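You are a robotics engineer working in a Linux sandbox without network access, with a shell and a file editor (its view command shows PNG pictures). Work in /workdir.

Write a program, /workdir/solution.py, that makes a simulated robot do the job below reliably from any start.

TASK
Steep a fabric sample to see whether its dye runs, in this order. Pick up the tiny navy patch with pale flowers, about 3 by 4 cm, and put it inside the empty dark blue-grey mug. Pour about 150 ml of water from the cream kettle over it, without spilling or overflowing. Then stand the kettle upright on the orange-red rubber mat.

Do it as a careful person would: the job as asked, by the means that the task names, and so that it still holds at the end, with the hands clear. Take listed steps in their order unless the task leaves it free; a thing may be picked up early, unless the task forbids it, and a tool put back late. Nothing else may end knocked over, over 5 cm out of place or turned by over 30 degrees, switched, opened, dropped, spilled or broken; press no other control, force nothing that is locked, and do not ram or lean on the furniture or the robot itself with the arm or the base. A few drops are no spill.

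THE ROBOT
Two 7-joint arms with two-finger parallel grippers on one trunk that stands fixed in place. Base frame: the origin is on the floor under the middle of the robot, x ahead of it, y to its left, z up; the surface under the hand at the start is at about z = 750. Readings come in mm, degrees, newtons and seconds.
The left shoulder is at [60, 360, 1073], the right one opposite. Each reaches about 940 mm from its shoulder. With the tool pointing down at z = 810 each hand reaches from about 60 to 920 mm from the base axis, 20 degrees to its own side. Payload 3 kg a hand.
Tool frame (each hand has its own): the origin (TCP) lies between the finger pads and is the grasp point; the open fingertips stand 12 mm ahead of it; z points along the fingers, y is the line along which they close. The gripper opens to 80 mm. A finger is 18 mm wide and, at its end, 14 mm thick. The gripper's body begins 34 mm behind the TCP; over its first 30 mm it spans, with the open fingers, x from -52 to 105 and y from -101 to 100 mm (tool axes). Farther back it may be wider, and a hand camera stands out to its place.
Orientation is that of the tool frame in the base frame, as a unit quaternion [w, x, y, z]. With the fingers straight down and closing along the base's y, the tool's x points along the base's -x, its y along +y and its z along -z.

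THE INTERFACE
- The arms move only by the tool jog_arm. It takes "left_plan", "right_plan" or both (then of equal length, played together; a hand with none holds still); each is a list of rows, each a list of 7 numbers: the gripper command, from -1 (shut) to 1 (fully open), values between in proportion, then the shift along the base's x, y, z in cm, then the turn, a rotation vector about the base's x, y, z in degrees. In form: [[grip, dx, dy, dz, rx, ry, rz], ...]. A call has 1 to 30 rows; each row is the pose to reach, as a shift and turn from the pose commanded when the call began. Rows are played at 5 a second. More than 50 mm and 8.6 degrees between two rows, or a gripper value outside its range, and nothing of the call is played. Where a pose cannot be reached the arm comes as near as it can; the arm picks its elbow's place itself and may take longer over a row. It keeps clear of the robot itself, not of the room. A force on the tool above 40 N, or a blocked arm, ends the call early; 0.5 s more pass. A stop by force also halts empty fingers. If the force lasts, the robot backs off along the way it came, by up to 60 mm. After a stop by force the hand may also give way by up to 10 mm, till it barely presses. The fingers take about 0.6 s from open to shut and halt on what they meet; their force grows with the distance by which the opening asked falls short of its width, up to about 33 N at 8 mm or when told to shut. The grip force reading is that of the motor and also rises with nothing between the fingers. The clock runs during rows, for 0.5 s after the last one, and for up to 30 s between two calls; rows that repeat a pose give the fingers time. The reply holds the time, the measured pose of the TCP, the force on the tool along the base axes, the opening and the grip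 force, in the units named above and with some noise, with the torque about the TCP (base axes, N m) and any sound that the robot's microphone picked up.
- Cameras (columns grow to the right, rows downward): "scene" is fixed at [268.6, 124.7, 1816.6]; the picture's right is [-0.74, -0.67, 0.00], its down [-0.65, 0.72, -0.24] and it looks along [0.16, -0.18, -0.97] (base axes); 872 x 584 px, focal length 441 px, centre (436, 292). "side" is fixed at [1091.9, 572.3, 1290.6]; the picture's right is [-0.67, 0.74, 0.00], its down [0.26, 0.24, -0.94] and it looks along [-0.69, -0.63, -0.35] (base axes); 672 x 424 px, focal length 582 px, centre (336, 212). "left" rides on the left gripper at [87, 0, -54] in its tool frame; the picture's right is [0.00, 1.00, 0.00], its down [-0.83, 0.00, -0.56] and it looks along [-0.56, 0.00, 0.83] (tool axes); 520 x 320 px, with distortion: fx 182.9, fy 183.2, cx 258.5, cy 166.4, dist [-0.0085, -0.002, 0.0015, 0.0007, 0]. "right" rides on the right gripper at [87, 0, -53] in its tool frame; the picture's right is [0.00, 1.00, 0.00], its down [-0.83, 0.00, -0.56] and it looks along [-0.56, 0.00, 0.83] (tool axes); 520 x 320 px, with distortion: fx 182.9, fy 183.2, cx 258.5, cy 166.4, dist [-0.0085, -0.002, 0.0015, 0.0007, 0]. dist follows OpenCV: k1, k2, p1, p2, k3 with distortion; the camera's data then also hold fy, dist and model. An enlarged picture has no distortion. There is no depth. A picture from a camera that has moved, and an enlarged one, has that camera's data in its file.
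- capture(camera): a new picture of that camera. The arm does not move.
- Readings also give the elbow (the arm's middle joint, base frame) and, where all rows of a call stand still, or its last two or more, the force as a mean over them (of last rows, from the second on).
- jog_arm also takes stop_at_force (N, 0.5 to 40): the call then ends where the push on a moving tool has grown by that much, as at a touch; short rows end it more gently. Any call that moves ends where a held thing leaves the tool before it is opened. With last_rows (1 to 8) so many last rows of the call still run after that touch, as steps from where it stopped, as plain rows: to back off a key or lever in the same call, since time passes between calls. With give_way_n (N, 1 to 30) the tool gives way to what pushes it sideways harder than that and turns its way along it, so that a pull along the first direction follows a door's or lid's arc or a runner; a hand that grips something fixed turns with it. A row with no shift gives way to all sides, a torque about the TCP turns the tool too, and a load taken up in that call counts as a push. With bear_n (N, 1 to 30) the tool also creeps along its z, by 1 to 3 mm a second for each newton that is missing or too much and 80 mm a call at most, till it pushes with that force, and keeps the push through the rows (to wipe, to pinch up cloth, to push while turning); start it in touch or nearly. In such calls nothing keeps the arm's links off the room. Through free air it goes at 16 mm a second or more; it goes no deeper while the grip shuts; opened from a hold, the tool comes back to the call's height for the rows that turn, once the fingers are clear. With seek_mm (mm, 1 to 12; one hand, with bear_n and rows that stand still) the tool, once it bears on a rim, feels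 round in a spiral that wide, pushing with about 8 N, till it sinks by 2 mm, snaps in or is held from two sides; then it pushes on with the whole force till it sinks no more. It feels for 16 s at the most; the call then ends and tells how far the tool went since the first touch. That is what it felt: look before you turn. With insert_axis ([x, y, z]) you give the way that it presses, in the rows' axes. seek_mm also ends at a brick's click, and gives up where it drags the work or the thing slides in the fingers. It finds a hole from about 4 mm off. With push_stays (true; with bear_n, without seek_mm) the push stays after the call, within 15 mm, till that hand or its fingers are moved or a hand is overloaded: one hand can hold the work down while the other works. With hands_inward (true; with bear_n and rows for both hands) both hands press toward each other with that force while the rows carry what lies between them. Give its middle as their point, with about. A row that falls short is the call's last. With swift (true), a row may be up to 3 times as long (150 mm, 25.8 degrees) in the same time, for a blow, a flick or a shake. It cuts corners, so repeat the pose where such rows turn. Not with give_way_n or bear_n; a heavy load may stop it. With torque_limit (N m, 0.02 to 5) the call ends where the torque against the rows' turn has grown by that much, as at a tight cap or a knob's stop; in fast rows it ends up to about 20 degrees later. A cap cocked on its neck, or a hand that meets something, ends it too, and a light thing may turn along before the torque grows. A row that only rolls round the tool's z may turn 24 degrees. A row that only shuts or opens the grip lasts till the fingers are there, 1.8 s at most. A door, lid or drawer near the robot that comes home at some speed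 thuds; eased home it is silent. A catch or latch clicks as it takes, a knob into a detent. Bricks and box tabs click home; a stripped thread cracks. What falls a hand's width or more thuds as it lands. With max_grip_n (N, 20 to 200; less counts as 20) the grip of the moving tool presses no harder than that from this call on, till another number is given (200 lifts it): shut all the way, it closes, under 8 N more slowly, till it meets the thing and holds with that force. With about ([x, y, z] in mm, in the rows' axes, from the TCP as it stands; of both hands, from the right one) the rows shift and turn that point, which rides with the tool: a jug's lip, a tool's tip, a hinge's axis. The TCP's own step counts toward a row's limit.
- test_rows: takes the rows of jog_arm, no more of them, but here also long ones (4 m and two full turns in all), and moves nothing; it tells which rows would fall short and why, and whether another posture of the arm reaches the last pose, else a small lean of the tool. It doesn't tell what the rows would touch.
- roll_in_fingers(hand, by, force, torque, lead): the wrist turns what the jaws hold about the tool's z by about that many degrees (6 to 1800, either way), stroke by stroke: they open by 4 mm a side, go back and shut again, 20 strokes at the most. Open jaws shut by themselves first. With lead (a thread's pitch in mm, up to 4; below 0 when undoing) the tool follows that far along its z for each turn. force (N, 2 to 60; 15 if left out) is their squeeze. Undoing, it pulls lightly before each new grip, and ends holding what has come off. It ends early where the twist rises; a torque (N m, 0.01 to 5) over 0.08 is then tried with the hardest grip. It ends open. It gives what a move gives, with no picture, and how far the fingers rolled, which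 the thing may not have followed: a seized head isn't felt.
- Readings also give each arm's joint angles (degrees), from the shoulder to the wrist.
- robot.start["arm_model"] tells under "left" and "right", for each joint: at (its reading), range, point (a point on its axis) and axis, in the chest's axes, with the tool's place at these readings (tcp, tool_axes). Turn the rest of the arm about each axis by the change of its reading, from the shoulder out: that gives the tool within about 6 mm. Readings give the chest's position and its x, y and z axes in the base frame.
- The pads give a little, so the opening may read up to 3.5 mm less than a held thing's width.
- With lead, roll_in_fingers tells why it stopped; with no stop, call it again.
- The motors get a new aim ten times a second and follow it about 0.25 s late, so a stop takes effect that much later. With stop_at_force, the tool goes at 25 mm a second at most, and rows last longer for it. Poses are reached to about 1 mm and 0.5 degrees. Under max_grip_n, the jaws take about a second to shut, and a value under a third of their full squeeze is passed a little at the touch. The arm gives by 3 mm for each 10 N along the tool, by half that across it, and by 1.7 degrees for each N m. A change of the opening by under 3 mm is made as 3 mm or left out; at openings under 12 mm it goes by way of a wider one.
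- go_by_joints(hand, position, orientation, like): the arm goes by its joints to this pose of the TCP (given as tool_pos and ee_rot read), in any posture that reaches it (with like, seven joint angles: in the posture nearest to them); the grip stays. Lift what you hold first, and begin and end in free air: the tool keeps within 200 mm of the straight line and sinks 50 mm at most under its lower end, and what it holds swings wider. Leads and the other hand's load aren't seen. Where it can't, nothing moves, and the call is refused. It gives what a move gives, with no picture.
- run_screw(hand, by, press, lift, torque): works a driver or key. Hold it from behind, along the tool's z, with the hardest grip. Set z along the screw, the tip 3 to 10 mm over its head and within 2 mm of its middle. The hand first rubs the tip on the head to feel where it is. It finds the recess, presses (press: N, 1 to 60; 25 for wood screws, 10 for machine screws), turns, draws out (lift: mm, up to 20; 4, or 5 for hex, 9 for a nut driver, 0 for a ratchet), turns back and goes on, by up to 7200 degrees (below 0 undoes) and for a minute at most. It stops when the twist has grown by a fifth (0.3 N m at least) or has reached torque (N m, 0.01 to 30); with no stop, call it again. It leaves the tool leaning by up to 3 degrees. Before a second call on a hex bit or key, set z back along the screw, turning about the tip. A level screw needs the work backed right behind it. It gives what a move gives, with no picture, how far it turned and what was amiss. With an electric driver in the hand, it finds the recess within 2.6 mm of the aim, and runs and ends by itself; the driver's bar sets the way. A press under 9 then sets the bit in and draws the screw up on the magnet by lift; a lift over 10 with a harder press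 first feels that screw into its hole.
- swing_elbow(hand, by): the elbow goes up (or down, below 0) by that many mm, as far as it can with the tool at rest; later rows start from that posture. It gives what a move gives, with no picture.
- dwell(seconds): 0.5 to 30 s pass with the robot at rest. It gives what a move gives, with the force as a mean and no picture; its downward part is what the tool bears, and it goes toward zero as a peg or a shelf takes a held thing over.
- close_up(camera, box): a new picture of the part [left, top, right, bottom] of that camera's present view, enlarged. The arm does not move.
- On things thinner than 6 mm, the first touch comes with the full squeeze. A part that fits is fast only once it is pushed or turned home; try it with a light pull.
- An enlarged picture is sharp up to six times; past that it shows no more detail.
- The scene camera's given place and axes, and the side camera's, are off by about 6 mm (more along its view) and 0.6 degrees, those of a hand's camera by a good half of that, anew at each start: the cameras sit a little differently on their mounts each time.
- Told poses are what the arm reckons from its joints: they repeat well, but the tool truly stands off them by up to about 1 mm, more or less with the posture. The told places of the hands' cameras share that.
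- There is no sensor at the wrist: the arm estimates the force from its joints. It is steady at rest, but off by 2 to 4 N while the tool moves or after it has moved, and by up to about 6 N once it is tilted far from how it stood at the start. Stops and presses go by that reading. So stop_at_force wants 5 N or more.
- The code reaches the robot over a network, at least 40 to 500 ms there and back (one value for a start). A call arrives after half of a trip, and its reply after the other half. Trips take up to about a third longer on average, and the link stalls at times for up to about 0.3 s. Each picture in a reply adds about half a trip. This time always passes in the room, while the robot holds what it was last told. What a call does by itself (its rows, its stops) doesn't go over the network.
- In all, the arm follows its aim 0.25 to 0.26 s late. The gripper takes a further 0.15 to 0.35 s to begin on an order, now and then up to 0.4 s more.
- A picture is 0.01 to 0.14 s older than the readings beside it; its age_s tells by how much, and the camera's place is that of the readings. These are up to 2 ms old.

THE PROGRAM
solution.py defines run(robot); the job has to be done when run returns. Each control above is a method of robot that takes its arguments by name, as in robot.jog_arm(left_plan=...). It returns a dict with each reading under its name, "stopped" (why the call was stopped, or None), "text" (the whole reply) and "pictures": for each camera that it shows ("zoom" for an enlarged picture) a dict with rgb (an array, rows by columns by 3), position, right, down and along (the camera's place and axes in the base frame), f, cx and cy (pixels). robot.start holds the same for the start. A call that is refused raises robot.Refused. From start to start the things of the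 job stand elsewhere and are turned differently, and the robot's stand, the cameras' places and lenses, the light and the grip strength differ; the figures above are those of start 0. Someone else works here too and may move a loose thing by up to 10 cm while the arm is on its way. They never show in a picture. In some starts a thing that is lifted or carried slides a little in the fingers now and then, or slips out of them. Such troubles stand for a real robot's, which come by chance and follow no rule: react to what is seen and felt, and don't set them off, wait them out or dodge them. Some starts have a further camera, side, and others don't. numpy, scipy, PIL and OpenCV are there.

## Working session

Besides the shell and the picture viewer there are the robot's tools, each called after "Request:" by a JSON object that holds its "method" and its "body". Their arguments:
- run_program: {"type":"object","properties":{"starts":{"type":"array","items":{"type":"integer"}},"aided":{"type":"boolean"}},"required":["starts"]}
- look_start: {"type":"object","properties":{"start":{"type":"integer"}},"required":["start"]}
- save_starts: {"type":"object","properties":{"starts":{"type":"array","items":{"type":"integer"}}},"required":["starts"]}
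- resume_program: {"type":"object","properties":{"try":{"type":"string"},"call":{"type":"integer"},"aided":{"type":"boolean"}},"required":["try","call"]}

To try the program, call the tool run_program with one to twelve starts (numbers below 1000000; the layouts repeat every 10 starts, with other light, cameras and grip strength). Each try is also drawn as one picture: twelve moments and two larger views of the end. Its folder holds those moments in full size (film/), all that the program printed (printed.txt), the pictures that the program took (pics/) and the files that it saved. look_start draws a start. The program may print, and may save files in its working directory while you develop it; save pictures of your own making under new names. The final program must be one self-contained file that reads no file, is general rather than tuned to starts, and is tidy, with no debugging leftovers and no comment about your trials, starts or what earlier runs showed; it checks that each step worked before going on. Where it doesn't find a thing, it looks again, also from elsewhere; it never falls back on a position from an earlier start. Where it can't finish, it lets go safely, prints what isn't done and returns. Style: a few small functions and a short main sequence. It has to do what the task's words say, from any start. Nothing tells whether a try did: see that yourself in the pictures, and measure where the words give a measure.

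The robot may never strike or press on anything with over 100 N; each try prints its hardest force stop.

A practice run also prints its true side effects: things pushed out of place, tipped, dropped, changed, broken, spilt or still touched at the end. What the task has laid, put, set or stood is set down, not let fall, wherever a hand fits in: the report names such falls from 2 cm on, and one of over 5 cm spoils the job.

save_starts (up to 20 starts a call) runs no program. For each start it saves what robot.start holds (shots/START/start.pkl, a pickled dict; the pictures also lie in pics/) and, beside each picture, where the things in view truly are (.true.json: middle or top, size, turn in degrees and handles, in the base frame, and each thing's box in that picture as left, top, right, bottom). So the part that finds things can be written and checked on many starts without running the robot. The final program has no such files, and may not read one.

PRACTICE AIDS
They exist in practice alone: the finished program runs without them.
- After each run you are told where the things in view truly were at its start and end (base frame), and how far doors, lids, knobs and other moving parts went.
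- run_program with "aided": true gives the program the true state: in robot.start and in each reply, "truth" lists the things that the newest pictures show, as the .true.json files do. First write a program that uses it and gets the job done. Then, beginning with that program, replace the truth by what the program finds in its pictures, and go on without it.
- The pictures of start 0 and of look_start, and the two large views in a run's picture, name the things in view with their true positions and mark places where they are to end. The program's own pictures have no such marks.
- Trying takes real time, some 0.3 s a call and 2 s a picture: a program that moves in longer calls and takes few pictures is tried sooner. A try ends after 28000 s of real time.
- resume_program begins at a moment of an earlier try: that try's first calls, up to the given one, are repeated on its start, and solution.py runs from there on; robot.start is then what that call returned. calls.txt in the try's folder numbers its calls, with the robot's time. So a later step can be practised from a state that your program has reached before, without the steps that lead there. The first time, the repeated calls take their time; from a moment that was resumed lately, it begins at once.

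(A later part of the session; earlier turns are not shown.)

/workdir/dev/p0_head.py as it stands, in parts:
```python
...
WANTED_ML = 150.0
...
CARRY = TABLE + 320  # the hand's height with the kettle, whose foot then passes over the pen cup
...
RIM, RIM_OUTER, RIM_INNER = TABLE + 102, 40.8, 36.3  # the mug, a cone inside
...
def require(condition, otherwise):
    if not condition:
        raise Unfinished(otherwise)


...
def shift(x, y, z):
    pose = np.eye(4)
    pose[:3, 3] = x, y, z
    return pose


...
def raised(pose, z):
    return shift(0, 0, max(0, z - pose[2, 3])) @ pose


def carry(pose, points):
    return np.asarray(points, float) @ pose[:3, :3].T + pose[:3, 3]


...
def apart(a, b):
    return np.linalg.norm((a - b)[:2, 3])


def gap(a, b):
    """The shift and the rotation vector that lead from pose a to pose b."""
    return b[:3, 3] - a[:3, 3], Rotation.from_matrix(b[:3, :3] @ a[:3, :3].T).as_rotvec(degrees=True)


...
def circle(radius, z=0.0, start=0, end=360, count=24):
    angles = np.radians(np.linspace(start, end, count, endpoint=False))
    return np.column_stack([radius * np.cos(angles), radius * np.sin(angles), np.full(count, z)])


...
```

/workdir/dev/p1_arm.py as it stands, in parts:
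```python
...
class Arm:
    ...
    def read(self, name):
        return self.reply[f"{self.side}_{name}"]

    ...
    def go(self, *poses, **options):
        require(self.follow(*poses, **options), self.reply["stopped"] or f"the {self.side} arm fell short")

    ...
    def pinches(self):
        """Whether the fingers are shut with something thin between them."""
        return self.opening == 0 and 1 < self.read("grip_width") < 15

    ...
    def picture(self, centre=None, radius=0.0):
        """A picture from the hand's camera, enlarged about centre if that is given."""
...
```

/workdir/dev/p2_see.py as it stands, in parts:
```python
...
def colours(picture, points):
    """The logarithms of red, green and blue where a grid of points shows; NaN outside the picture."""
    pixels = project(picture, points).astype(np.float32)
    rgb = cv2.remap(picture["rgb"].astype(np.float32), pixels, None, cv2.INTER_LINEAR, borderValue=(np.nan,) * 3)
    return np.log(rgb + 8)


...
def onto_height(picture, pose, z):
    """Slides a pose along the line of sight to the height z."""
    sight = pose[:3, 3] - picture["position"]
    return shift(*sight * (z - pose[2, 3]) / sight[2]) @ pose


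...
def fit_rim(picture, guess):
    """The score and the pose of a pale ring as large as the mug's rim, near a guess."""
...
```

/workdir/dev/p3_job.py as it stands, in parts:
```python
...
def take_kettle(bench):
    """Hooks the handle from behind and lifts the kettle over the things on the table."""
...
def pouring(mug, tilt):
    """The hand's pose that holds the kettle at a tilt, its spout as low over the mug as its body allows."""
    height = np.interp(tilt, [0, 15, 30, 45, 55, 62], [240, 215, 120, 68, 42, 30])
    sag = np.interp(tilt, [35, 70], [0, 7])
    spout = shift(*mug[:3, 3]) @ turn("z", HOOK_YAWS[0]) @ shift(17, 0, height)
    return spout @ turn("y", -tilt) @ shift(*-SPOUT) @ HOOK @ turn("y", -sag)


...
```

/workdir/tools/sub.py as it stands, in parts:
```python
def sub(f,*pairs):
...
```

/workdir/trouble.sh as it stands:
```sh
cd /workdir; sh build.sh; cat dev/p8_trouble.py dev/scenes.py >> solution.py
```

```bash
cd /workdir; cat dev/p2_see.py
```

```text
# ---------------------------------------------------------------- pictures

def project(picture, points):
    offset = np.asarray(points, float) - picture["position"]
    depth = np.maximum(offset @ picture["along"], 1)
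    x, y = offset @ picture["right"] / depth, offset @ picture["down"] / depth
    k1, k2, p1, p2, k3 = picture.get("dist", (0,) * 5)
    r = np.minimum(x * x + y * y, 4)
    radial = 1 + r * (k1 + r * (k2 + r * k3))
    x, y = x * radial + 2 * p1 * x * y + p2 * (r + 2 * x * x), y * radial + p1 * (r + 2 * y * y) + 2 * p2 * x * y
    return np.stack([picture["cx"] + picture["f"] * x, picture["cy"] + picture.get("fy", picture["f"]) * y], -1)


def colours(picture, points):
    """The logarithms of red, green and blue where a grid of points shows; NaN outside the picture."""
    pixels = project(picture, points).astype(np.float32)
    rgb = cv2.remap(picture["rgb"].astype(np.float32), pixels, None, cv2.INTER_LINEAR, borderValue=(np.nan,) * 3)
    return np.log(rgb + 8)


def top_view(picture, z, step):
    """A grid of points over the table at the height z, and their colours."""
    x, y = np.meshgrid(np.arange(*WORK_X, step), np.arange(*WORK_Y, step))
    points = np.dstack([x, y, np.full(x.shape, z)])
    return points, colours(picture, points)


def evidence(*margins):
    """From -1 to 1: how well all the margins are kept. 0 where nothing is seen."""
    return np.nan_to_num(np.clip(np.min(margins, axis=0), -1, 1)).astype(np.float32)


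def ring_mean(values, inner, outer, step):
    """For each point of a top view, the mean of the values in a ring about it."""
    axis = np.arange(-(outer // step) - 1, outer // step + 2) * step
    radius = np.hypot(*np.meshgrid(axis, axis))
    weights = np.clip(np.minimum(radius - inner, outer - radius) / step + 0.5, 0, 1)
    return cv2.filter2D(values, -1, weights / weights.sum(), borderType=cv2.BORDER_CONSTANT)


def peaks(points, scores, least):
    """The score and the place of the three highest separate maxima in a top view."""
    tops = (scores >= cv2.dilate(scores, np.ones((25, 25)))) & (scores > least)
    return [(scores[tops][k], shift(*points[tops][k])) for k in np.argsort(-scores[tops])[:3]]


def refine(score, pose, steps):
    """Shifts and turns a pose in its own axes, in those of the six ways that have a step, to its best score."""
    ways = np.diag(steps)[np.nonzero(steps)]

    def moved(amounts):
        change = amounts @ ways
        return pose @ shift(*change[:3]) @ turn("xyz", change[3:])
    simplex = np.vstack([np.zeros(len(ways)), np.eye(len(ways))])
    best = minimize(lambda amounts: -score(moved(amounts)), simplex[0], method="Nelder-Mead",
                    options=dict(initial_simplex=simplex, xatol=0.03, fatol=0.01))
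    return -best.fun, moved(best.x)


def best_of(fits, least):
    score, pose = max(fits, key=lambda fit: fit[0], default=(-np.inf, None))
    return pose if score >= least else None


def onto_height(picture, pose, z):
    """Slides a pose along the line of sight to the height z."""
    sight = pose[:3, 3] - picture["position"]
    return shift(*sight * (z - pose[2, 3]) / sight[2]) @ pose


# ---------------------------------------------------------------- the things

def find_patch(picture):
    """A small thing, partly navy and partly pale, on a plain ground. Its x is its long side."""
    points, seen = top_view(picture, TABLE + 4, 1)
    coded = (np.nan_to_num(seen) * 45).astype(np.uint8)
    odd = np.linalg.norm(seen - cv2.medianBlur(coded, 81) / 45, axis=-1) > 0.55
    odd = cv2.morphologyEx(odd.astype(np.uint8), cv2.MORPH_CLOSE, np.ones((5, 5)))
    odd = cv2.morphologyEx(odd, cv2.MORPH_OPEN, np.ones((5, 5)))
    fits = []
    for outline in cv2.findContours(odd, cv2.RETR_EXTERNAL, cv2.CHAIN_APPROX_NONE)[0]:
        (column, row), sides, angle = cv2.minAreaRect(outline)
        if not (8 < min(sides) < 42 and 18 < max(sides) < 55):
            continue
        inside = cv2.drawContours(np.zeros_like(odd), [outline], 0, 1, -1)
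        around = cv2.dilate(inside, np.ones((31, 31))) > cv2.dilate(inside, np.ones((7, 7)))
        red, green, blue = seen[inside > 0].T
        navy = np.mean((abs(blue - red - 0.12) < 0.42) & (green < np.log(80)))
        pale = np.mean((green > np.log(110)) & (abs(red - green - 0.1) < 0.2))
        ground = np.nanmedian(seen[around], axis=0)
        plain = np.mean(np.linalg.norm(seen[around] - ground, axis=-1) < 0.45) * (ground[2] < ground[0] + 0.25)
        pose = shift(*points[0, 0] + [column, row, 0]) @ turn("z", angle + 90 * (sides[1] > sides[0]))
        fits.append((min(navy / 0.08, pale / 0.15, 1) * plain, pose))
    return best_of(fits, 0.6)


def fit_rim(picture, guess):
    """The score and the pose of a pale ring as large as the mug's rim, near a guess."""
    rings = np.array([circle(edge + side, count=90) for edge in (RIM_INNER, RIM_OUTER) for side in (-1.2, 1.2)])

    def score(pose):
        wall, inner, outer, beyond = colours(picture, carry(pose, rings)).min(-1)
        return np.nansum(np.tanh(4 * (inner - wall)) + np.tanh(2 * (outer - beyond))) / 180
    return refine(score, guess, [2, 2, 6, 0, 0, 0])


def find_mug(picture):
    """A pale ring at the height of the mug's rim, with an even, pale wall inside."""
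    points, seen = top_view(picture, RIM, 1.5)
    light = np.nan_to_num(seen.min(-1) - np.log(100))
    wall, rim, beyond = ([ring_mean(light, r + d - 2, r + d + 2, 1.5) for d in (-2.5, 0, 2.5)] for r in (31, 38.5, 46))
    rings = np.minimum(np.subtract(rim, wall), np.subtract(rim, beyond) / 2).max(axis=0)
    fits = [fit_rim(picture, guess) for _, guess in peaks(points, rings, 0.1)]
    leeway = 15 + 0.04 * (picture["position"][2] - RIM)
    mug = best_of([(score, pose) for score, pose in fits if abs(pose[2, 3] - RIM) < leeway], 0.45)
    return None if mug is None else onto_height(picture, mug, RIM)


def orange(seen):
    red, green, blue = np.moveaxis(seen, -1, 0)
    return (red - green > 0.4) & (red - 2 * green + blue > 0.12)


def find_mat(picture):
    """An orange-red rectangle of the mat's size. Its x is its long side."""
    points, seen = top_view(picture, MAT_TOP, 2)
    mask = cv2.morphologyEx(cv2.medianBlur(orange(seen).astype(np.uint8), 5), cv2.MORPH_OPEN, np.ones((15, 15)))
    fits = []
    for outline in cv2.findContours(mask, cv2.RETR_EXTERNAL, cv2.CHAIN_APPROX_NONE)[0]:
        middle, sides, angle = cv2.minAreaRect(2 * outline)
        if np.allclose(sorted(sides, reverse=True), MAT_SIZE, atol=18):
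            pose = shift(*points[0, 0] + [*middle, 0]) @ turn("z", angle + 90 * (sides[1] > sides[0]))
            fits.append((cv2.contourArea(2 * outline) / np.prod(sides), pose))
    return best_of(fits, 0.6)


def mat_lies(picture, mat):
    """Whether the mat's corners show in this pose; one may be hidden."""
    corners = [circle(4, count=8) + [x * 108, y * 48, 0] for x, y in product((-1, 1), repeat=2)]
    shown = orange(colours(picture, carry(mat, corners))).mean(axis=1)
    return np.sum(shown > 0.5) >= 3


def black(seen):
    return evidence((0.42 - abs(seen[..., 0] - seen[..., 2])) / 0.12, (np.log(135) - seen.mean(-1)) / 0.25)


def kettle_scorer(picture):
    """A function that tells how well the kettle's black and cream parts fit the picture in a given pose."""
    seen = np.log(cv2.GaussianBlur(picture["rgb"].astype(np.float32), (3, 3), 0) + 8)
    cream = evidence((0.6 - seen[..., 0] + seen[..., 2]) / 0.12, (seen.mean(-1) - np.log(75)) / 0.25)
    wanted = np.dstack([black(seen), cream, -0.6 * black(seen)])

    def score(pose):
        behind = carry(np.linalg.inv(pose), picture["position"])[0] > 0
        drawn = np.zeros(wanted.shape, np.uint8)
        for colour, corners in HALO + (BODY + HANDLE if behind else HANDLE + BODY) + LID:
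            hull = cv2.convexHull((16 * project(picture, carry(pose, corners))).clip(-1e5, 1e5).astype(np.int32))
            cv2.fillConvexPoly(drawn, hull, colour, cv2.LINE_AA, 4)
        return np.vdot(drawn, wanted) / max(1, drawn.sum())
    return score


def find_kettle(picture):
    """A black disc at the height of the lid, about which the whole kettle fits."""
    points, seen = top_view(picture, TABLE + 203, 3)
    discs = ring_mean(black(seen), 0, 56, 3) - ring_mean(black(seen), 66, 85, 3)
    score, fits = kettle_scorer(picture), []
    for disc, lid in peaks(points, discs, 0.9):
        guess = max((lid @ shift(0, 0, -203) @ turn("z", yaw) for yaw in range(0, 360, 8)), key=score)
        fit, pose = refine(score, guess, [4, 4, 0, 0, 0, 4])
        if apart(pose, guess) < 30:
            fits.append((disc + fit, pose))
    return best_of(fits, 1.75)


def holds_cloth(picture, mug):
    """Whether something of another colour than its floor lies in the mug."""
    rim = fit_rim(picture, mug)[1]
    seen = colours(picture, carry(rim, [circle(r, 6 - MUG_DEPTH, count=60) for r in range(6, 25)]))
    light, warm = seen.mean(-1), seen[..., 0] - seen[..., 2]
    return np.mean((light < np.median(light) - 0.6) | (abs(warm - np.median(warm)) > 0.18)) > 0.03


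def water_in(picture, rim):
    """The ml in the mug below the line where its far wall turns bluer; none if there is no such line."""
    depths, far = np.arange(5, MUG_DEPTH, 0.5), bearing(rim[:3, 3] - picture["position"])
    radii = np.interp(depths, [0, MUG_DEPTH], [RIM_INNER, MUG_FLOOR])
    seen = colours(picture, carry(rim, [circle(r, -z, far - 50, far + 50, 60) for r, z in zip(radii, depths)]))
    tint = uniform_filter1d(np.median(seen[..., 2] - seen[..., 0], axis=1), 5)
    wet = np.logical_or.accumulate(tint > np.minimum.accumulate(tint) + 0.08)
    return np.sum(np.pi * radii[wet] ** 2 * 0.5) / 1000
```

```bash
cd /workdir; cat dev/p3_job.py; cat dev/p8_trouble.py dev/scenes.py dev/p9_log.py; cat tools/sub.py tools/v.py
```

```text
# ---------------------------------------------------------------- looking

class Bench:
    """Both arms, the one that looked last, where each thing was last seen, and whether the kettle is held."""

    FINDERS = {"patch": (find_patch, 220), "mug": (find_mug, 230),
               "kettle": (find_kettle, 480), "mat": (find_mat, 450)}  # each with the distance that it looks from

    def __init__(self, robot):
        self.robot, self.right, self.left = robot, Arm(robot, "right"), Arm(robot, "left")
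        self.eye, self.seen, self.kettle_held = self.right, {}, False

    def free_arms(self):
        return [self.left] if self.kettle_held else [self.right, self.left]

    def use(self, arm):
        """Gets the other arm out of this one's way, unless it holds the kettle."""
        for other in self.free_arms():
            if other is not arm:
                other.park()
        return arm

    def look(self, find, spot, distance):
        """What the nearer free hand finds from above a spot. It stays well above a kettle that is held."""
        self.eye = self.use(min(self.free_arms(), key=lambda arm: abs(arm.shoulder[1] - spot[1, 3] + 80)))
        return find(self.eye.picture()) if self.eye.look_down(spot, 620 if self.kettle_held else distance) else None

    def survey(self):
        """Notes where the scene camera sees what is still missing, with the free arms out of its view."""
        self.use(None)
        picture = self.robot.capture(camera="scene")["pictures"]["scene"]
        for name, (find, _) in self.FINDERS.items():
            if self.seen.get(name) is None:
                self.seen[name] = find(picture)

    def guesses(self, name, find):
        yield self.seen.pop(name, None)
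        self.survey()
        yield self.seen.pop(name, None)
        for x, y in product((400, 650), (-250, 0, 300)):
            yield self.look(find, shift(x, y, TABLE), 450)

    def locate(self, name):
        """Follows one guess after another, till the thing is seen right below a hand."""
        find, distance = self.FINDERS[name]
        for guess in self.guesses(name, find):
            for _ in range(3):
                pose = None if guess is None else self.look(find, guess, distance)
                if pose is not None and apart(pose, guess) < 45:
                    self.seen[name] = pose
                    return pose
                guess = pose
        raise Unfinished(f"the {name} was not found")


def kettle_stands(arm, kettle):
    """Whether the hand's camera sees the kettle about in this pose."""
    score, pose = refine(kettle_scorer(arm.picture()), kettle, [5, 5, 0, 0, 0, 3])
    return score > 0.45 and apart(pose @ HOOK, kettle @ HOOK) < 24 and abs(gap(pose, kettle)[1][2]) < 12


# ---------------------------------------------------------------- the patch

def pick_patch(bench):
    """Pinches the patch across its short side; beside the mug, with the hand's flat side toward the mug."""
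    patch, mug, arm = bench.locate("patch"), bench.seen["mug"], bench.use(bench.right)
    require(apart(patch, mug) > 95, "the patch lies too near the mug")
    yaws = [bearing(gap(mug, patch)[0])] if apart(patch, mug) < 190 else bearing(patch[:, 0]) + np.array([0, 180])
    grasp = min((downward(patch[:3, 3], yaw) for yaw in yaws), key=lambda pose: abs(arm.wrist(pose) + 40))
    arm.grip(50)
    require(arm.travel(shift(0, 0, 65) @ grasp), "the patch is out of reach")
    now = find_patch(arm.picture())
    require(now is not None and apart(now, patch) < 12, "the patch is no longer where it was")
    arm.go(shift(0, 0, 20) @ grasp, step=20)
    arm.follow(shift(0, 0, 4) @ grasp, step=0.6, stop_at_force=5)
    arm.grip(0)
    arm.rise(TABLE + 70)
    require(arm.pinches(), "the fingers did not get the patch")


def hover_over_mug(bench):
    """Brings the fingers over the mug, upright if the arm is long enough; gives how deep they may go in."""
    mug = bench.seen["mug"]
    for _ in range(4):
        arm = bench.use(bench.right)
        over = shift(*mug[:3, 3] + [0, 0, 70]) @ turn("z", arm.outward(mug))
        depth = next((depth for lean, depth in ((0, 24), (12, 14), (24, 6))
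                      if arm.travel(over @ turn("y", -lean) @ downward((0, 0, 0), 280))), None)
        require(depth, "the mug is out of reach")
        now = find_mug(arm.picture())
        if now is not None and apart(now, mug) < 12:
            arm.go(shift(*gap(mug, now)[0]) @ shift(0, 0, -50) @ arm.goal)
            return depth
        mug = bench.locate("mug")
    raise Unfinished("the mug does not stay in its place")


def drop_in_mug(bench):
    """Puts the fingers into the mug and opens them bit by bit, as the way out gives them room."""
    arm, depth = bench.right, hover_over_mug(bench)
    at_rim = shift(0, 0, RIM - arm.goal[2, 3]) @ arm.goal
    arm.go(shift(0, 0, -depth) @ at_rim, step=5, stop_at_force=8)
    for z, opening in ((-depth, 12), (-depth / 2, 22), (12, 38)):
        arm.go(shift(0, 0, z) @ at_rim, step=10)
        arm.grip(opening)
    arm.rise(RIM + 70)


def patch_in_mug(bench):
    mug = bench.locate("mug")
    return holds_cloth(bench.eye.picture(mug, 55), mug)


def put_patch_in_mug(bench):
    if not patch_in_mug(bench):
        pick_patch(bench)
        drop_in_mug(bench)
        require(patch_in_mug(bench), "the patch is not in the mug")


def lay_patch_back(bench):
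    arm, place = bench.right, bench.seen["patch"][:3, 3]
    if arm.travel(downward(place + [0, 0, 65], bearing(arm.goal[:, 0]))):
        arm.follow(shift(0, 0, -55) @ arm.goal, step=5, stop_at_force=8)
        arm.grip(50)


# ---------------------------------------------------------------- the kettle

def turn_kettle(bench, kettle):
    """Turns the kettle where it stands, by the top of its handle, as far toward HOOK_YAWS as a hand can."""
    angle = wrap(np.mean(HOOK_YAWS) - bearing(kettle[:, 0]))
    angles, strokes = np.linspace(0, angle, 3 + int(abs(angle) // 10)), []
    for (yaw, lean), arm in product(((0, 0), (180, 22)), (bench.left, bench.right)):
        arc = [kettle @ turn("z", step) @ downward(TOP_BAR, yaw, lean) for step in angles]
        strokes.append((arm, list(takewhile(lambda pose: WRIST_RANGE[0] < arm.wrist(pose) < WRIST_RANGE[1], arc))))
    for arm, arc in sorted(strokes, key=lambda stroke: -len(stroke[1])):
        if len(arc) > 2 and bench.use(arm).travel(raised(arc[0], CLEAR)):
            while len(arc) > 2 and not arm.reaches(*arc, raised(arc[-1], CLEAR)):
                del arc[-2:]
            if len(arc) > 2:
                break
    else:
        raise Unfinished("no hand can turn the kettle")
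    arm.grip(80)
    if kettle_stands(arm, kettle):
        arm.go(shift(0, 0, 45) @ arc[0])
        arm.go(arc[0], step=5, stop_at_force=10)
        if 15 < arm.grip(0) < 30:
            arm.follow(*[shift(0, 0, 2) @ pose for pose in arc], twist=5)
        arm.grip(80)
        arm.rise(CLEAR)


def face_kettle(bench):
    """Finds the kettle and has its handle point the way that the right hand comes from."""
    for _ in range(6):
        kettle = bench.locate("kettle")
        if HOOK_YAWS[0] < bearing(kettle[:, 0]) < HOOK_YAWS[1]:
            return kettle
        turn_kettle(bench, kettle)
    raise Unfinished("the kettle's handle does not face the hand")


def take_kettle(bench):
    """Hooks the handle from behind and lifts the kettle over the things on the table."""
    if bench.kettle_held:
        return
    kettle, arm = face_kettle(bench), bench.use(bench.right)
    arm.grip(80)
    arm.rise(CLEAR)
    require(arm.swing(kettle @ shift(90, 0, 160) @ HOOK, HOOK_POSTURE), "the kettle is out of reach")
    for before in (shift(90, 0, 160), shift(60, 0, 0)):
        arm.go(kettle @ before @ HOOK)
        require(kettle_stands(arm, kettle), "the kettle is no longer where it was")
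    bench.kettle_held = True
    for depth in (0, 7, 14):
        arm.grip(80)
        arm.follow(kettle @ shift(-depth, 0, 0) @ HOOK, step=5, stop_at_force=8)
        if arm.grip(0) < 3:
            break
    else:
        raise Unfinished("the fingers did not shut behind the handle")
    bench.seen["kettle"], unloaded = arm.goal @ np.linalg.inv(HOOK), arm.read("wrist_force")[2]
    arm.go(shift(0, 0, 30) @ arm.goal, step=5)
    require(unloaded - arm.read("wrist_force")[2] > 4, "the kettle did not come along")
    require(kettle_stands(arm, arm.goal @ np.linalg.inv(HOOK)), "the kettle hangs askew")
    arm.go(raised(arm.goal, CARRY), step=20)


def carry_kettle(arm, place):
    """Brings the kettle just above a place, over the things on the table."""
    if apart(arm.goal, place @ HOOK) > 30:
        arm.go(raised(arm.goal, CARRY), raised(place @ HOOK, CARRY), step=25, twist=4)
    arm.go(shift(0, 0, 15) @ place @ HOOK, step=20)


def set_kettle_down(bench, place):
    """Lowers the kettle onto a place, lets go and draws the hand back."""
    arm = bench.right
    carry_kettle(arm, place)
    arm.follow(shift(0, 0, -2) @ place @ HOOK, step=2)
    arm.grip(80)
    bench.seen["kettle"], bench.kettle_held = place, False
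    arm.follow(arm.goal @ shift(0, 0, -70), step=20)


def stand_kettle_on_mat(bench):
    take_kettle(bench)
    mat = bench.locate("mat")
    place = shift(*mat[:3, 3]) @ turn("z", HOOK_YAWS[1] - 5)
    carry_kettle(bench.right, place)
    require(mat_lies(bench.left.picture(), mat), "the mat is no longer where it was")
    set_kettle_down(bench, place)
    require(kettle_stands(bench.right, place) and mat_lies(bench.left.picture(), mat), "the kettle is not on the mat")


# ---------------------------------------------------------------- the water

def pouring(mug, tilt):
    """The hand's pose that holds the kettle at a tilt, its spout as low over the mug as its body allows."""
    height = np.interp(tilt, [0, 15, 30, 45, 55, 62], [240, 215, 120, 68, 42, 30])
    sag = np.interp(tilt, [35, 70], [0, 7])
    spout = shift(*mug[:3, 3]) @ turn("z", HOOK_YAWS[0]) @ shift(17, 0, height)
    return spout @ turn("y", -tilt) @ shift(*-SPOUT) @ HOOK @ turn("y", -sag)


def water_in_mug(arm, mug):
    picture = arm.picture(mug, 55)
    score, rim = fit_rim(picture, mug)
    require(score > 0.4 and apart(onto_height(picture, rim, RIM), mug) < 8, "the mug is no longer where it was")
    return water_in(picture, rim)


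def watch_mug(bench, mug):
    """Brings the kettle to the mug and the left camera across from it; gives the aim, and the mug as seen there."""
    for _ in range(3):
        bench.right.go(raised(pouring(mug, 0), CARRY), step=20, twist=4)
        across = shift(*mug[:3, 3]) @ turn("z", -55) @ viewpoint(300, 28, 0, CAMERA_PITCH)
        bench.left.rise(CLEAR)
        require(bench.left.swing(across, [10, 30, 20, 120, 110, 60, 0]), "the left camera cannot get to the mug")
        now = find_mug(bench.left.picture())
        require(now is not None, "the mug is no longer where it was")
        if apart(now, mug) < 14:
            return blend(mug, now, 0.5), now
        bench.seen["mug"] = mug = now
        bench.left.park()
    raise Unfinished("the mug does not stay in its place")


def pour_water(bench):
    """Tilts the kettle just enough to keep a thin stream going, till the mug holds what is wanted."""
    mug = bench.locate("mug")
    take_kettle(bench)
    aim, mug = watch_mug(bench, mug)
    arm, tilt, amounts = bench.right, 44, []
    arm.go(*[pouring(aim, step) for step in np.linspace(0, tilt, 9)], step=15, twist=3)
    try:
        while tilt < 95 and len(amounts) < 150:
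            amounts.append(water_in_mug(bench.left, mug))
            require(max(amounts[-3:]) > max(amounts) - 50, "the water's line does not show any more")
            missing, gain = WANTED_ML - amounts[-1], np.ptp(amounts[-3:]) / 2
            if missing < gain:
                arm.go(pouring(aim, tilt - 10), twist=5)
                bench.robot.dwell(seconds=2)
                if water_in_mug(bench.left, mug) > WANTED_ML - 8:
                    return
                arm.go(pouring(aim, tilt), twist=2)
            elif gain < 5:
                tilt += np.clip(missing / 40, 0.4, 1) if max(amounts) else 2
                arm.go(pouring(aim, tilt))
        raise Unfinished("the kettle gives no more water")
    finally:
        arm.go(*[pouring(aim, step) for step in np.linspace(tilt - 10, 0, 13)], step=15, twist=3)


# ---------------------------------------------------------------- the job

def let_go(bench):
    """Puts back what is still held, and takes the hands away."""
    bench.left.park()
    if bench.kettle_held:
        set_kettle_down(bench, bench.seen["kettle"])
    elif bench.right.pinches():
        lay_patch_back(bench)
    bench.right.park()


def attempt(step, bench):
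    try:
        step(bench)
        return True
    except (Unfinished, bench.robot.Refused) as trouble:
        print(f"{step.__name__}: {trouble}")
        return False


def run(robot):
    bench, steps = Bench(robot), [put_patch_in_mug, pour_water, stand_kettle_on_mat]
    for _ in range(7):
        while steps and attempt(steps[0], bench):
            steps.pop(0)
        attempt(let_go, bench)
        if not steps:
            return print("Done.")
    print("Not done:", ", ".join(step.__name__.replace("_", " ") for step in steps))

def _layout(robot):
    k=[t for t in robot.start['truth'] if t['name']=='kettle']
    if not k: return None
    k=k[0]; L=[(390,260),(420,192),(416,235),(376,339),(356,338),(373,355),(432,338),(426,308),(327,200),(321,371)]
    return int(np.argmin([np.hypot(k['centre'][0]-x,k['centre'][1]-y) for x,y in L]))
def _fool(plan):
    """the n-th locate of a thing gives a place that is off, as if the thing were moved right after"""
    loc=Bench.locate; count={}
    def locate(self,name):
        p=loc(self,name); count[name]=count.get(name,0)+1
        d=plan.get((name,count[name]))
        if d is not None:
            print('FOOL',name,count[name],d); p=shift(*d,0)@p; self.seen[name]=p
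        return p
    Bench.locate=locate
def _drop(shares):
    hover=hover_over_mug; shares=list(shares)
    def h(bench):
        if shares:
            f=shares.pop(0); arm=bench.right; arm.rise(CLEAR)
            to=shift(*(bench.seen['mug'][:3,3]-arm.goal[:3,3])*[f,f,0])@arm.goal
            arm.go(to); arm.grip(20); arm.grip(0); print('DROP',to[:2,3].round())
        return hover(bench)
    globals()['hover_over_mug']=h
def _scramble(robot,d):
    b=Bench(robot); mug=b.locate('mug'); arm=b.right
    g=downward(mug[:3,3]+[0,0,-14],280+arm.outward(mug)); g=shift(*-38*g[:3,1]*np.sign(g[0,1]))@g
    arm.grip(30); arm.travel(shift(0,0,60)@g); arm.go(g,step=10); arm.grip(0)
    arm.follow(shift(0,0,15)@g,shift(*d,15)@g,shift(*d,0.5)@g,step=8); arm.grip(30); arm.rise(CLEAR); print('SCRAMBLED',d)
_run2=run
def run(robot):
    n=_layout(robot); print('layout',n)
    what=SCENES.get(n,SCENES.get(None))
    if 'scramble' in what: _scramble(robot,what['scramble'])
    if 'fool' in what: _fool(what['fool'])
    if 'drop' in what: _drop(what['drop'])
    _run2(robot)
SCENES={
0:dict(fool={('patch',1):(-40,80),('mug',2):(-60,-70),('kettle',1):(70,-60),('mat',1):(30,-80)}),
1:dict(scramble=(40,-90),drop=[0.0]),
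6:dict(fool={('mug',1):(20,90),('mug',4):(-30,90),('kettle',1):(-20,90),('kettle',2):(0,-40)}),
7:dict(scramble=(0,100),drop=[0.25]),
3:dict(drop=[0.6]),
5:dict(scramble=(95,0)),
None:{}}

import json as _json, traceback as _tb, builtins as _bi
_LOG=open('log.txt','w')
def print(*a):
    _bi.print(*a,file=_LOG,flush=True)
    if not str(a[0]).startswith(' ') and a[0]!='t': _bi.print(*a)
class _Log:
    def __init__(s,r):
        s.r=r; s.start=r.start; s.Refused=r.Refused; s.n=0; s.f=_LOG; s.T=[]; s.hand={}
    def __getattr__(s,name):
        fn=getattr(s.r,name); print=_bi.print
        def call(**kw):
            s.n+=1
            try: L=fn(**kw)
            except Exception as e:
                print(s.n,name,'REFUSED',e,file=s.f,flush=True); raise
            who=_tb.extract_stack()[-9:-1]; who='>'.join(w.name for w in who if w.name not in('follow','go','picture','<module>','run','_run','main','<genexpr>','_run_code','_run_module_as_main','reaches','attempt'))
            if name=='test_rows': print(s.n,'test',who,L['text'][:150],file=s.f,flush=True)
            elif L.get('pictures'):
                for c,p in L['pictures'].items():
                    p['truth']=L.get('truth',[])
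                    s.T.append(dict(call=s.n,cam=kw['camera'],who=who,clock=L.get('clock'),truth=[t for t in p['truth'] if t['name'] in('kettle','grey mug','navy floral patch','iron rest','silicone iron rest')],hand=s.hand.get(kw['camera'])))
                    _json.dump(s.T,open('pics.json','w'))
                    print(s.n,'pic',len(s.T)-1,kw['camera'],who,L.get('clock'),file=s.f,flush=True)
            else:
                h=kw.get('hand') or ('left' if 'left_plan' in kw else 'right')
                s.hand[h]=[L[h+'_tool_pos'],L[h+'_ee_rot']]
                extra=[l[:200] for l in L['text'].split('\n') if not l.startswith(('left_','right_','clock','chest','left joints','right joints','truth'))]
                print(s.n,L['clock'],who,h[0],[round(v) for v in L[h+'_tool_pos']],'F',[round(v) for v in L[h+'_wrist_force']],'w',L[h+'_grip_width'],'q',[round(v) for v in L[h+'_joint angles']],*extra,file=s.f,flush=True)
            return L
        return call
def _true(p,what):
    T={t['name']:t for t in p.get('truth',[])}
    t=T.get({'patch':'navy floral patch','mug':'grey mug','kettle':'kettle','mat':'iron rest'}[what]) or (what=='mat' and T.get('silicone iron rest'))
    if not t: return None
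    if what=='kettle': return shift(*t['centre'])@turn('z',t['yaw'])@turn('y',-t['tilt'])@shift(-28,0,-98)
    if what=='mug': return shift(*t['centre'])@turn('z',t['yaw'])@shift(-17,0,51)
    return shift(*(t.get('centre') or t['top']))
NOTE=[]
_best_of=best_of
def best_of(fits,least):
    NOTE.append(sorted([round(float(f[0]),2) for f in fits])[::-1][:3]); return _best_of(fits,least)
_refine=refine
def refine(score,pose,steps):
    s,p=_refine(score,pose,steps); who=_tb.extract_stack()[-2].name
    if who=='kettle_stands': print('   stands',round(s,2),np.round(gap(np.eye(4),np.linalg.inv(pose)@p),1).ravel()[[0,1,5]])
    return s,p
_pouring=pouring; _TILT=[0]
def pouring(mug,tilt):
    _TILT[0]=tilt; return _pouring(mug,tilt)
_water_in=water_in
def water_in(picture,rim):
    ml=_water_in(picture,rim)
    print('t','tilt',round(float(_TILT[0]),1),'ml',round(ml)); _LAST[:]=[round(ml),round(float(_TILT[0]))]; return ml
_LAST=[]
def _wrap(what):
    f=globals()['find_'+what]
    def g(p):
        r=f(p); t=_true(p,what)
        print('   FIND',what,NOTE[-1],None if r is None else (r[:2,3].round().tolist(),round(bearing(r[:,0]))),'err',None if r is None or t is None else (r-t)[:2,3].round(1).tolist())
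        return r
    globals()['find_'+what]=g; Bench.FINDERS[what]=(g,Bench.FINDERS[what][1])
for _w in ('patch','mug','kettle','mat'): _wrap(_w)
_run=run
def run(robot):
    _run(_Log(robot)); print('settled',*_LAST)
def sub(f,*pairs):
    s=open(f).read()
    for a,b in pairs:
        if isinstance(a,tuple):
            i=s.index(a[0]); j=s.index(a[1],i) if a[1] else len(s); s=s[:i]+b+s[j:]
        else:
            assert a in s,a
            s=s.replace(a,b)
    open(f,'w').write(s)
import json,cv2,numpy as np,glob,os,sys
exec(open('/workdir/dev/p0_head.py').read()); exec(open('/workdir/dev/p2_see.py').read())
def load(f):
    f=f.replace('.png','').replace('.json','')
    p={k:(np.array(v) if k in('position','right','down','along') else v) for k,v in json.load(open(f+'.json')).items()}
    p['rgb']=cv2.imread(f+'.png')[...,::-1].copy(); p['file']=f; return p
def runpics(d):
    fs=[f for f in sorted(glob.glob(d+'/pics/*.png')) if not os.path.basename(f).startswith('000_')]
    T=json.load(open(d+'/pics.json')); fs=fs[len(fs)-len(T):]
    return [{**t,**load(f)} for f,t in zip(fs,T)]
def tr(p,name):
    for t in p['truth']:
        if t['name']==name: return t
def true_mug(p):
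    m=tr(p,'grey mug')
    if not m: return None
    a=np.radians(m['yaw']); mug=np.array(m['centre'])-17*np.array([np.cos(a),np.sin(a),0]); mug[2]=RIM; return mug
def true_kettle(p):
    k=tr(p,'kettle')
    return k and shift(*k['centre'])@turn('z',k['yaw'])@turn('y',-k['tilt'])@shift(-28,0,-98)
def tile(ims,cols,out,scale=1):
    ims=[cv2.resize(np.ascontiguousarray(i),None,fx=scale,fy=scale,interpolation=cv2.INTER_AREA if scale<1 else cv2.INTER_CUBIC) for i in ims]
    H=max(i.shape[0] for i in ims)+2;W=max(i.shape[1] for i in ims)+2
    M=np.zeros((-(-len(ims)//cols)*H,cols*W,3),np.uint8)
    for k,i in enumerate(ims):
        r,c=divmod(k,cols);M[r*H:r*H+i.shape[0],c*W:c*W+i.shape[1]]=i if i.ndim==3 else i[...,None]
    cv2.imwrite(out,M[...,::-1])
def shots(cams=('scene',)):
    out=[]
    for d in sorted(glob.glob('/workdir/shots/*'),key=lambda s:int(s.split('/')[-1])):
        for c in cams:
            f=d+f'/pics/000_{c}.png'
            if os.path.exists(f):
                p=load(f); t=json.load(open(f.replace('.png','.true.json'))); p['truth']=t if isinstance(t,list) else t.get('things',t); p['start']=int(d.split('/')[-1]); p['cam']=c; out.append(p)
    return out
def grid(c,hx,hy,z,mm=1):
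    X,Y=np.meshgrid(np.arange(-hx,hx+.01,mm)+c[0],np.arange(-hy,hy+.01,mm)+c[1],indexing='ij'); return np.dstack([X,Y,np.full_like(X,z)])
def show(L,gain=1): return np.clip(np.nan_to_num(np.exp(L)-8)*gain,0,255).astype(np.uint8)
def true_of(p,what):
    if what=='kettle': return true_kettle(p)
    if what=='mug':
        m=true_mug(p); return None if m is None else shift(*m)
    if what=='mat':
        m=tr(p,'iron rest') or tr(p,'silicone iron rest'); return m and shift(*(m.get('top') or m['centre'])[:2],MAT_TOP)@turn('z',m['yaw']+90)
    t=tr(p,'navy floral patch')
    if not t: return None
    (x,y),(w,h),a=cv2.minAreaRect(np.array(t['corners'],np.float32)[:,:2].copy()); return shift(x,y,t['centre'][2])@turn('z',a+90*(h>w))
def err(p,what):
    import time; t0=time.time(); f=globals()['find_'+what](p); dt=time.time()-t0; t=true_of(p,what); n=NOTE[-1]
    if f is None: return f"{what[:3]} {'MISS' if t is not None else '-'} {n}"
    if t is None: return f"{what[:3]} EXTRA{f[:2,3].round()} {n}"
    a=bearing(f[:,0])-bearing(t[:,0]); a=wrap(a) if what=='kettle' else 0 if what=='mug' else (a+90)%180-90
    e=(f-t)[:2,3]
    return f"{what[:3]} {'BAD' if np.hypot(*e)>30 else ''}{e[0]:.0f},{e[1]:.0f},{a:.0f} {n}"
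def overlay(p,pose,col=(0,255,0),im=None):
    im=cv2.resize(p['rgb'],None,fx=2,fy=2,interpolation=cv2.INTER_CUBIC) if im is None else im
    eye=carry(np.linalg.inv(pose),p['position']); d=np.zeros(im.shape,np.uint8)
    for c,pts in (HALO+(BODY+HANDLE+LID if eye[0]>0 else HANDLE+BODY+LID)):
        cv2.fillConvexPoly(d,cv2.convexHull((16*(2*project(p,carry(pose,pts))+.5)).clip(-1e5,1e5).astype(np.int32)),c,8,4)
    e=cv2.morphologyEx(d,cv2.MORPH_GRADIENT,np.ones((2,2))).max(-1)>0
    im[e]=col; return im
def pick(run,name): return [p for p in runpics('/workdir/runs/'+run) if name in p['file']][0]
def hand_of(p):
    h=shift(*p['hand'][0]); h[:3,:3]=Rotation.from_quat(np.roll(p['hand'][1],-1)).as_matrix(); return h
NOTE=[]
_best_of=best_of
def best_of(fits,least):
    NOTE.append(sorted([round(float(f[0]),2) for f in fits])[::-1][:3]); return _best_of(fits,least)
def stress(p,gain,cast):
    q=dict(p); q['rgb']=np.clip(p['rgb']*gain*np.exp([cast/2,0,-cast/2]),0,255).astype(np.uint8); return q
```

```bash
cd /workdir; cat > /tmp/ed.py <<'EOF'
exec(open('/workdir/tools/sub.py').read())
sub('dev/p2_see.py',
(('def holds_cloth','    seen = colours(picture, carry(rim, [circle(r, 6'),'''def rim_of(picture, mug):
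    """The rim as this picture shows it, which has to be where the mug was seen."""
    score, rim = fit_rim(picture, mug)
    require(score > 0.4 and apart(onto_height(picture, rim, RIM), mug) < 8, "the mug is no longer where it was")
    return rim


def holds_cloth(picture, mug):
    """Whether something of another colour than its floor lies in the mug."""
    rim = rim_of(picture, mug)
'''),
('''def water_in(picture, rim):
    """The ml in the mug below the line where its far wall turns bluer; none if there is no such line."""
''','''def water_in(picture, mug):
    """The ml in the mug below the line where its far wall turns bluer; none if there is no such line."""
    rim = rim_of(picture, mug)
'''))
sub('dev/p3_job.py',
('(find_patch, 220)','(find_patch, 330)'),
(('def water_in_mug','def watch_mug'),''),
('amounts.append(water_in_mug(bench.left, mug))','amounts.append(water_in(bench.left.picture(mug, 55), mug))'),
('if water_in_mug(bench.left, mug) > WANTED_ML - 8:','if water_in(bench.left.picture(mug, 55), mug) > WANTED_ML - 8:'),
('''    require(now is not None and apart(now, patch) < 12, "the patch is no longer where it was")
''','''    require(now is not None and apart(now, patch) < 25, "the patch is no longer where it was")
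    grasp = shift(*gap(patch, now)[0]) @ grasp
'''),
('''        require(depth, "the mug is out of reach")
''','''        require(depth, "the mug is out of reach")
        require(arm.pinches(), "the patch has slipped out of the fingers")
'''),
('''    if bench.kettle_held:
        return
    kettle, arm = face_kettle''','''    kettle, arm = face_kettle'''),
('''def stand_kettle_on_mat(bench):
    take_kettle(bench)
''','''def stand_kettle_on_mat(bench):
    if not bench.kettle_held:
        take_kettle(bench)
        hold_by_mug(bench.right, bench.seen["mug"])  # there it does not hide the mat
'''),
('''        bench.right.go(raised(pouring(mug, 0), CARRY), step=20, twist=4)
''','''        hold_by_mug(bench.right, mug)
'''),
('''def watch_mug''','''def hold_by_mug(arm, mug):
    arm.go(raised(pouring(mug, 0), CARRY), step=20, twist=4)


def watch_mug'''),
)
EOF
python /tmp/ed.py; sh build.sh; cat /tmp/st.py; export OMP_NUM_THREADS=1; timeout 500 python /tmp/st.py mug 3 | tail -20
```

```text
exec(open('/workdir/tools/v.py').read())
from multiprocessing import Pool
what=sys.argv[1]; key={'kettle':'take_kettle','patch':'pick_patch','mug':'','mat':'stand_kettle'}[what]
P=[]
for d in sorted(glob.glob('/workdir/runs/01[01]_*')):
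    first=True; n=0
    for p in runpics(d):
        w=p['who']; p['start']=d[-2:]+p['cam'][0]
        if p['cam']=='scene':
            if first: P.append(p); first=False
        elif 'zoom' in p['file'] or d[-2:]=='35' and p['call']>30: pass
        elif what=='mug' and (w.endswith('put_patch_in_mug>locate>look') or w.endswith('drop_in_mug') or w.endswith('watch_mug')) or what!='mug' and key in w and (w.endswith('locate>look') or w.endswith('pick_patch')):
            if n<int(sys.argv[2]): P.append(p); n+=1
F=globals()['find_'+what]
def job(i):
    p=P[i]; ref=F(p); out=[f"{p['start']} {None if ref is None else ref[:2,3].round()} {NOTE[-1][:2]}"]
    for g,c in ((0.78,0.13),(0.78,-0.13),(1.25,0.13),(1.25,-0.13)):
        f=F(stress(p,g,c))
        if f is None or ref is None: out.append(f"{'NONE' if f is None else 'EXTRA'}{NOTE[-1][:2]}")
        else:
            a=abs(gap(f,ref)[1][2]); a=min(a,180-a) if what!='kettle' else a
            out.append(f"{'BAD' if apart(f,ref)>6 or a>6 else ''}{apart(f,ref):.0f},{a:.0f}{NOTE[-1][:2]}")
    return ' '.join(out).replace(', ',' ')
with Pool(2) as pool: print('\n'.join(pool.map(job,range(len(P)))))
30r [ 787. -124.] [0.82 0.24] 0,0[0.82 0.23] 0,0[0.75 0.23] 0,0[0.71 0.21] 0,0[0.55 0.23]
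35s [ 764. -131.] [0.92 0.36] 0,0[0.92 0.21] 0,0[0.89 0.34] 0,0[0.88 0.2] 0,0[0.8 0.34]
35r [ 786. -124.] [0.81 0.22] 0,0[0.8 0.22] 0,0[0.78 0.25] 0,0[0.8 0.23] 0,0[0.69 0.25]
35r [ 785. -124.] [0.79 0.23] 0,0[0.78 0.23] 0,0[0.79 0.23] 0,0[0.78 0.23] 0,0[0.68 0.23]
36s [775. -69.] [0.87 0.26] 0,0[0.86 0.27] 0,0[0.86 0.22] 0,0[0.85 0.27] 0,0[0.75 0.24]
36r [787. -77.] [0.87 0.24] 0,0[0.86 0.24] 0,0[0.84 0.24] 0,0[0.83 0.25] 0,0[0.71 0.25]
36r [787. -78.] [0.84 0.23] 0,0[0.83 0.23] 0,0[0.83 0.23] 0,0[0.81 0.23] 0,0[0.7 0.23]
36r [786. -77.] [0.87 0.24] 0,0[0.86 0.23] 0,0[0.85 0.25] 0,0[0.83 0.22] 0,0[0.73 0.23]
37s [785. -82.] [0.86 0.34] 0,0[0.85 0.34] 0,0[0.79 0.34] 0,0[0.77 0.35] 0,0[0.65 0.16]
37r [786. -77.] [0.77 0.23] 0,0[0.76 0.24] 0,0[0.65 0.23] 0,0[0.6 0.25] NONE[0.44 0.24]
37r [785. -77.] [0.82 0.14] 0,0[0.81 0.2] 0,0[0.79 0.16] 0,0[0.76 0.21] 0,0[0.62 0.15]
37r [786. -77.] [0.83 0.22] 0,0[0.82 0.23] 0,0[0.76 0.22] 0,0[0.72 0.24] 0,0[0.55 0.23]
38s [ 782. -131.] [0.9 0.19] 0,0[0.9 0.23] 0,0[0.84 0.19] 0,0[0.86 0.24] 0,0[0.8 0.18]
38r [ 785. -126.] [0.9 0.24] 0,0[0.89 0.21] 0,0[0.9 0.24] 0,0[0.9 0.21] 0,0[0.87 0.24]
38r [ 787. -126.] [0.86 0.15] 0,0[0.86 0.14] 0,0[0.86 0.15] 0,0[0.86 0.15] 0,0[0.86 0.15]
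38r [ 785. -126.] [0.91 0.23] 0,0[0.9 0.35] 0,0[0.91 0.23] 0,0[0.9 0.36] 0,0[0.86 0.23]
39s [795. -75.] [0.95 0.27] 0,0[0.95 0.26] 0,0[0.93 0.27] 0,0[0.9 0.27] 0,0[0.86 0.27]
39r [788. -78.] [0.85 0.23] 0,0[0.84 0.24] 0,0[0.85 0.22] 0,0[0.84 0.24] 0,0[0.78 0.23]
39r [788. -80.] [0.83 0.14] 0,0[0.82 0.13] 0,0[0.83 0.13] 0,0[0.83 0.14] 0,0[0.84 0.14]
39r [788. -78.] [0.87 0.21] 0,0[0.86 0.22] 0,0[0.87 0.23] 0,0[0.87 0.24] 0,0[0.86 0.23]
```

```bash
cd /workdir; cat > /tmp/ed.py <<'EOF'
exec(open('/workdir/tools/sub.py').read())
sub('dev/p3_job.py',
('''    kettle, arm = face_kettle''','''    if bench.kettle_held:
        return
    kettle, arm = face_kettle'''),
('''    if not bench.kettle_held:
        take_kettle(bench)
        hold_by_mug(bench.right, bench.seen["mug"])  # there it does not hide the mat
''','''    take_kettle(bench)
    hold_by_mug(bench.right, bench.seen["mug"])  # there it does not hide the mat
'''),
("if missing < gain:","if missing < gain + 2:"),
)
EOF
python /tmp/ed.py; cat > dev/scenes.py <<'EOF'
SCENES={
0:dict(fool={('patch',1):(-40,80),('mug',2):(-60,-70),('kettle',1):(70,-60),('mat',1):(30,-80)}),
6:dict(fool={('mug',1):(20,90),('mug',4):(-30,90),('kettle',1):(-20,90),('kettle',2):(0,-40)}),
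7:dict(scramble=(0,100)),
5:dict(scramble=(95,0)),
2:dict(scramble=(-60,70),drop=[0.0]),
None:{}}
EOF
sh trouble.sh; cat tools/brief.sh; cat /tmp/np.py
```

```text
# short digest of run logs
for d in "$@"; do echo "== $d"; grep -h 'FIND\|stands\|cloth\|corners\|REFUSED\|stopped\|^turn\|settled\|Done\|Not done\|^[a-z_]*: ' $d/log.txt | grep -v 'changed by as much' | sed -e 's/^ *//' -e 's/FIND //' -e 's/ err None//' -e 's/\.0\([],]\)/\1/g' -e 's/  */ /g' -e 's/, /,/g' | cut -c1-${W:-150} | paste -sd'|' ; done
def find_patch2(picture):
    points, seen = top_view(picture, TABLE + 5, 1)
    red, green, blue = np.moveaxis(seen, -1, 0)
    navy = (green < np.log(80)) & (abs(red - blue + 0.18) < 0.3) & (abs(red - green + 0.03) < 0.16)
    cream = (green > np.log(110)) & (abs(red - blue - 0.42) < 0.22) & (abs(red - green - 0.08) < 0.11)
    pale = (green > np.log(90)) & (abs(red - blue) < 0.24) & (red - green < 0.06)
    dark=~(green>np.log(60))&~(abs(red-blue)>0.5)
    navy,cream,pale,dark=(m.astype(np.float32) for m in (navy,cream,pale,dark))
    one, middle, other = ring_mean(cream, 0, 5, 1)/0.8, ring_mean(navy, 0, 7, 1)/0.15, ring_mean(pale, 0, 5, 1)/0.5
    row = np.max([np.minimum(np.roll(one, way, (0, 1)), np.roll(other, -way, (0, 1))) for way in circle(11.5,count=16)[:, :2].round().astype(int)], axis=0)
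    ground = ring_mean(dark, 24, 44, 1) / 0.25 + ring_mean(cream, 24, 36, 1) / 0.5
    fits = []
    for score, spot in peaks(points, np.minimum(np.minimum(row,middle),1) - ground, 0.1):
        near = np.linalg.norm(points - spot[:3, 3], axis=-1) < 22
        one, other = (points[near & (flower > 0)].mean(axis=0) for flower in (cream, pale))
        fits.append((score, shift(*one) @ turn("z", bearing(other - one)) @ shift(10, 0, 0)))
    return best_of(fits, 0.5)
```

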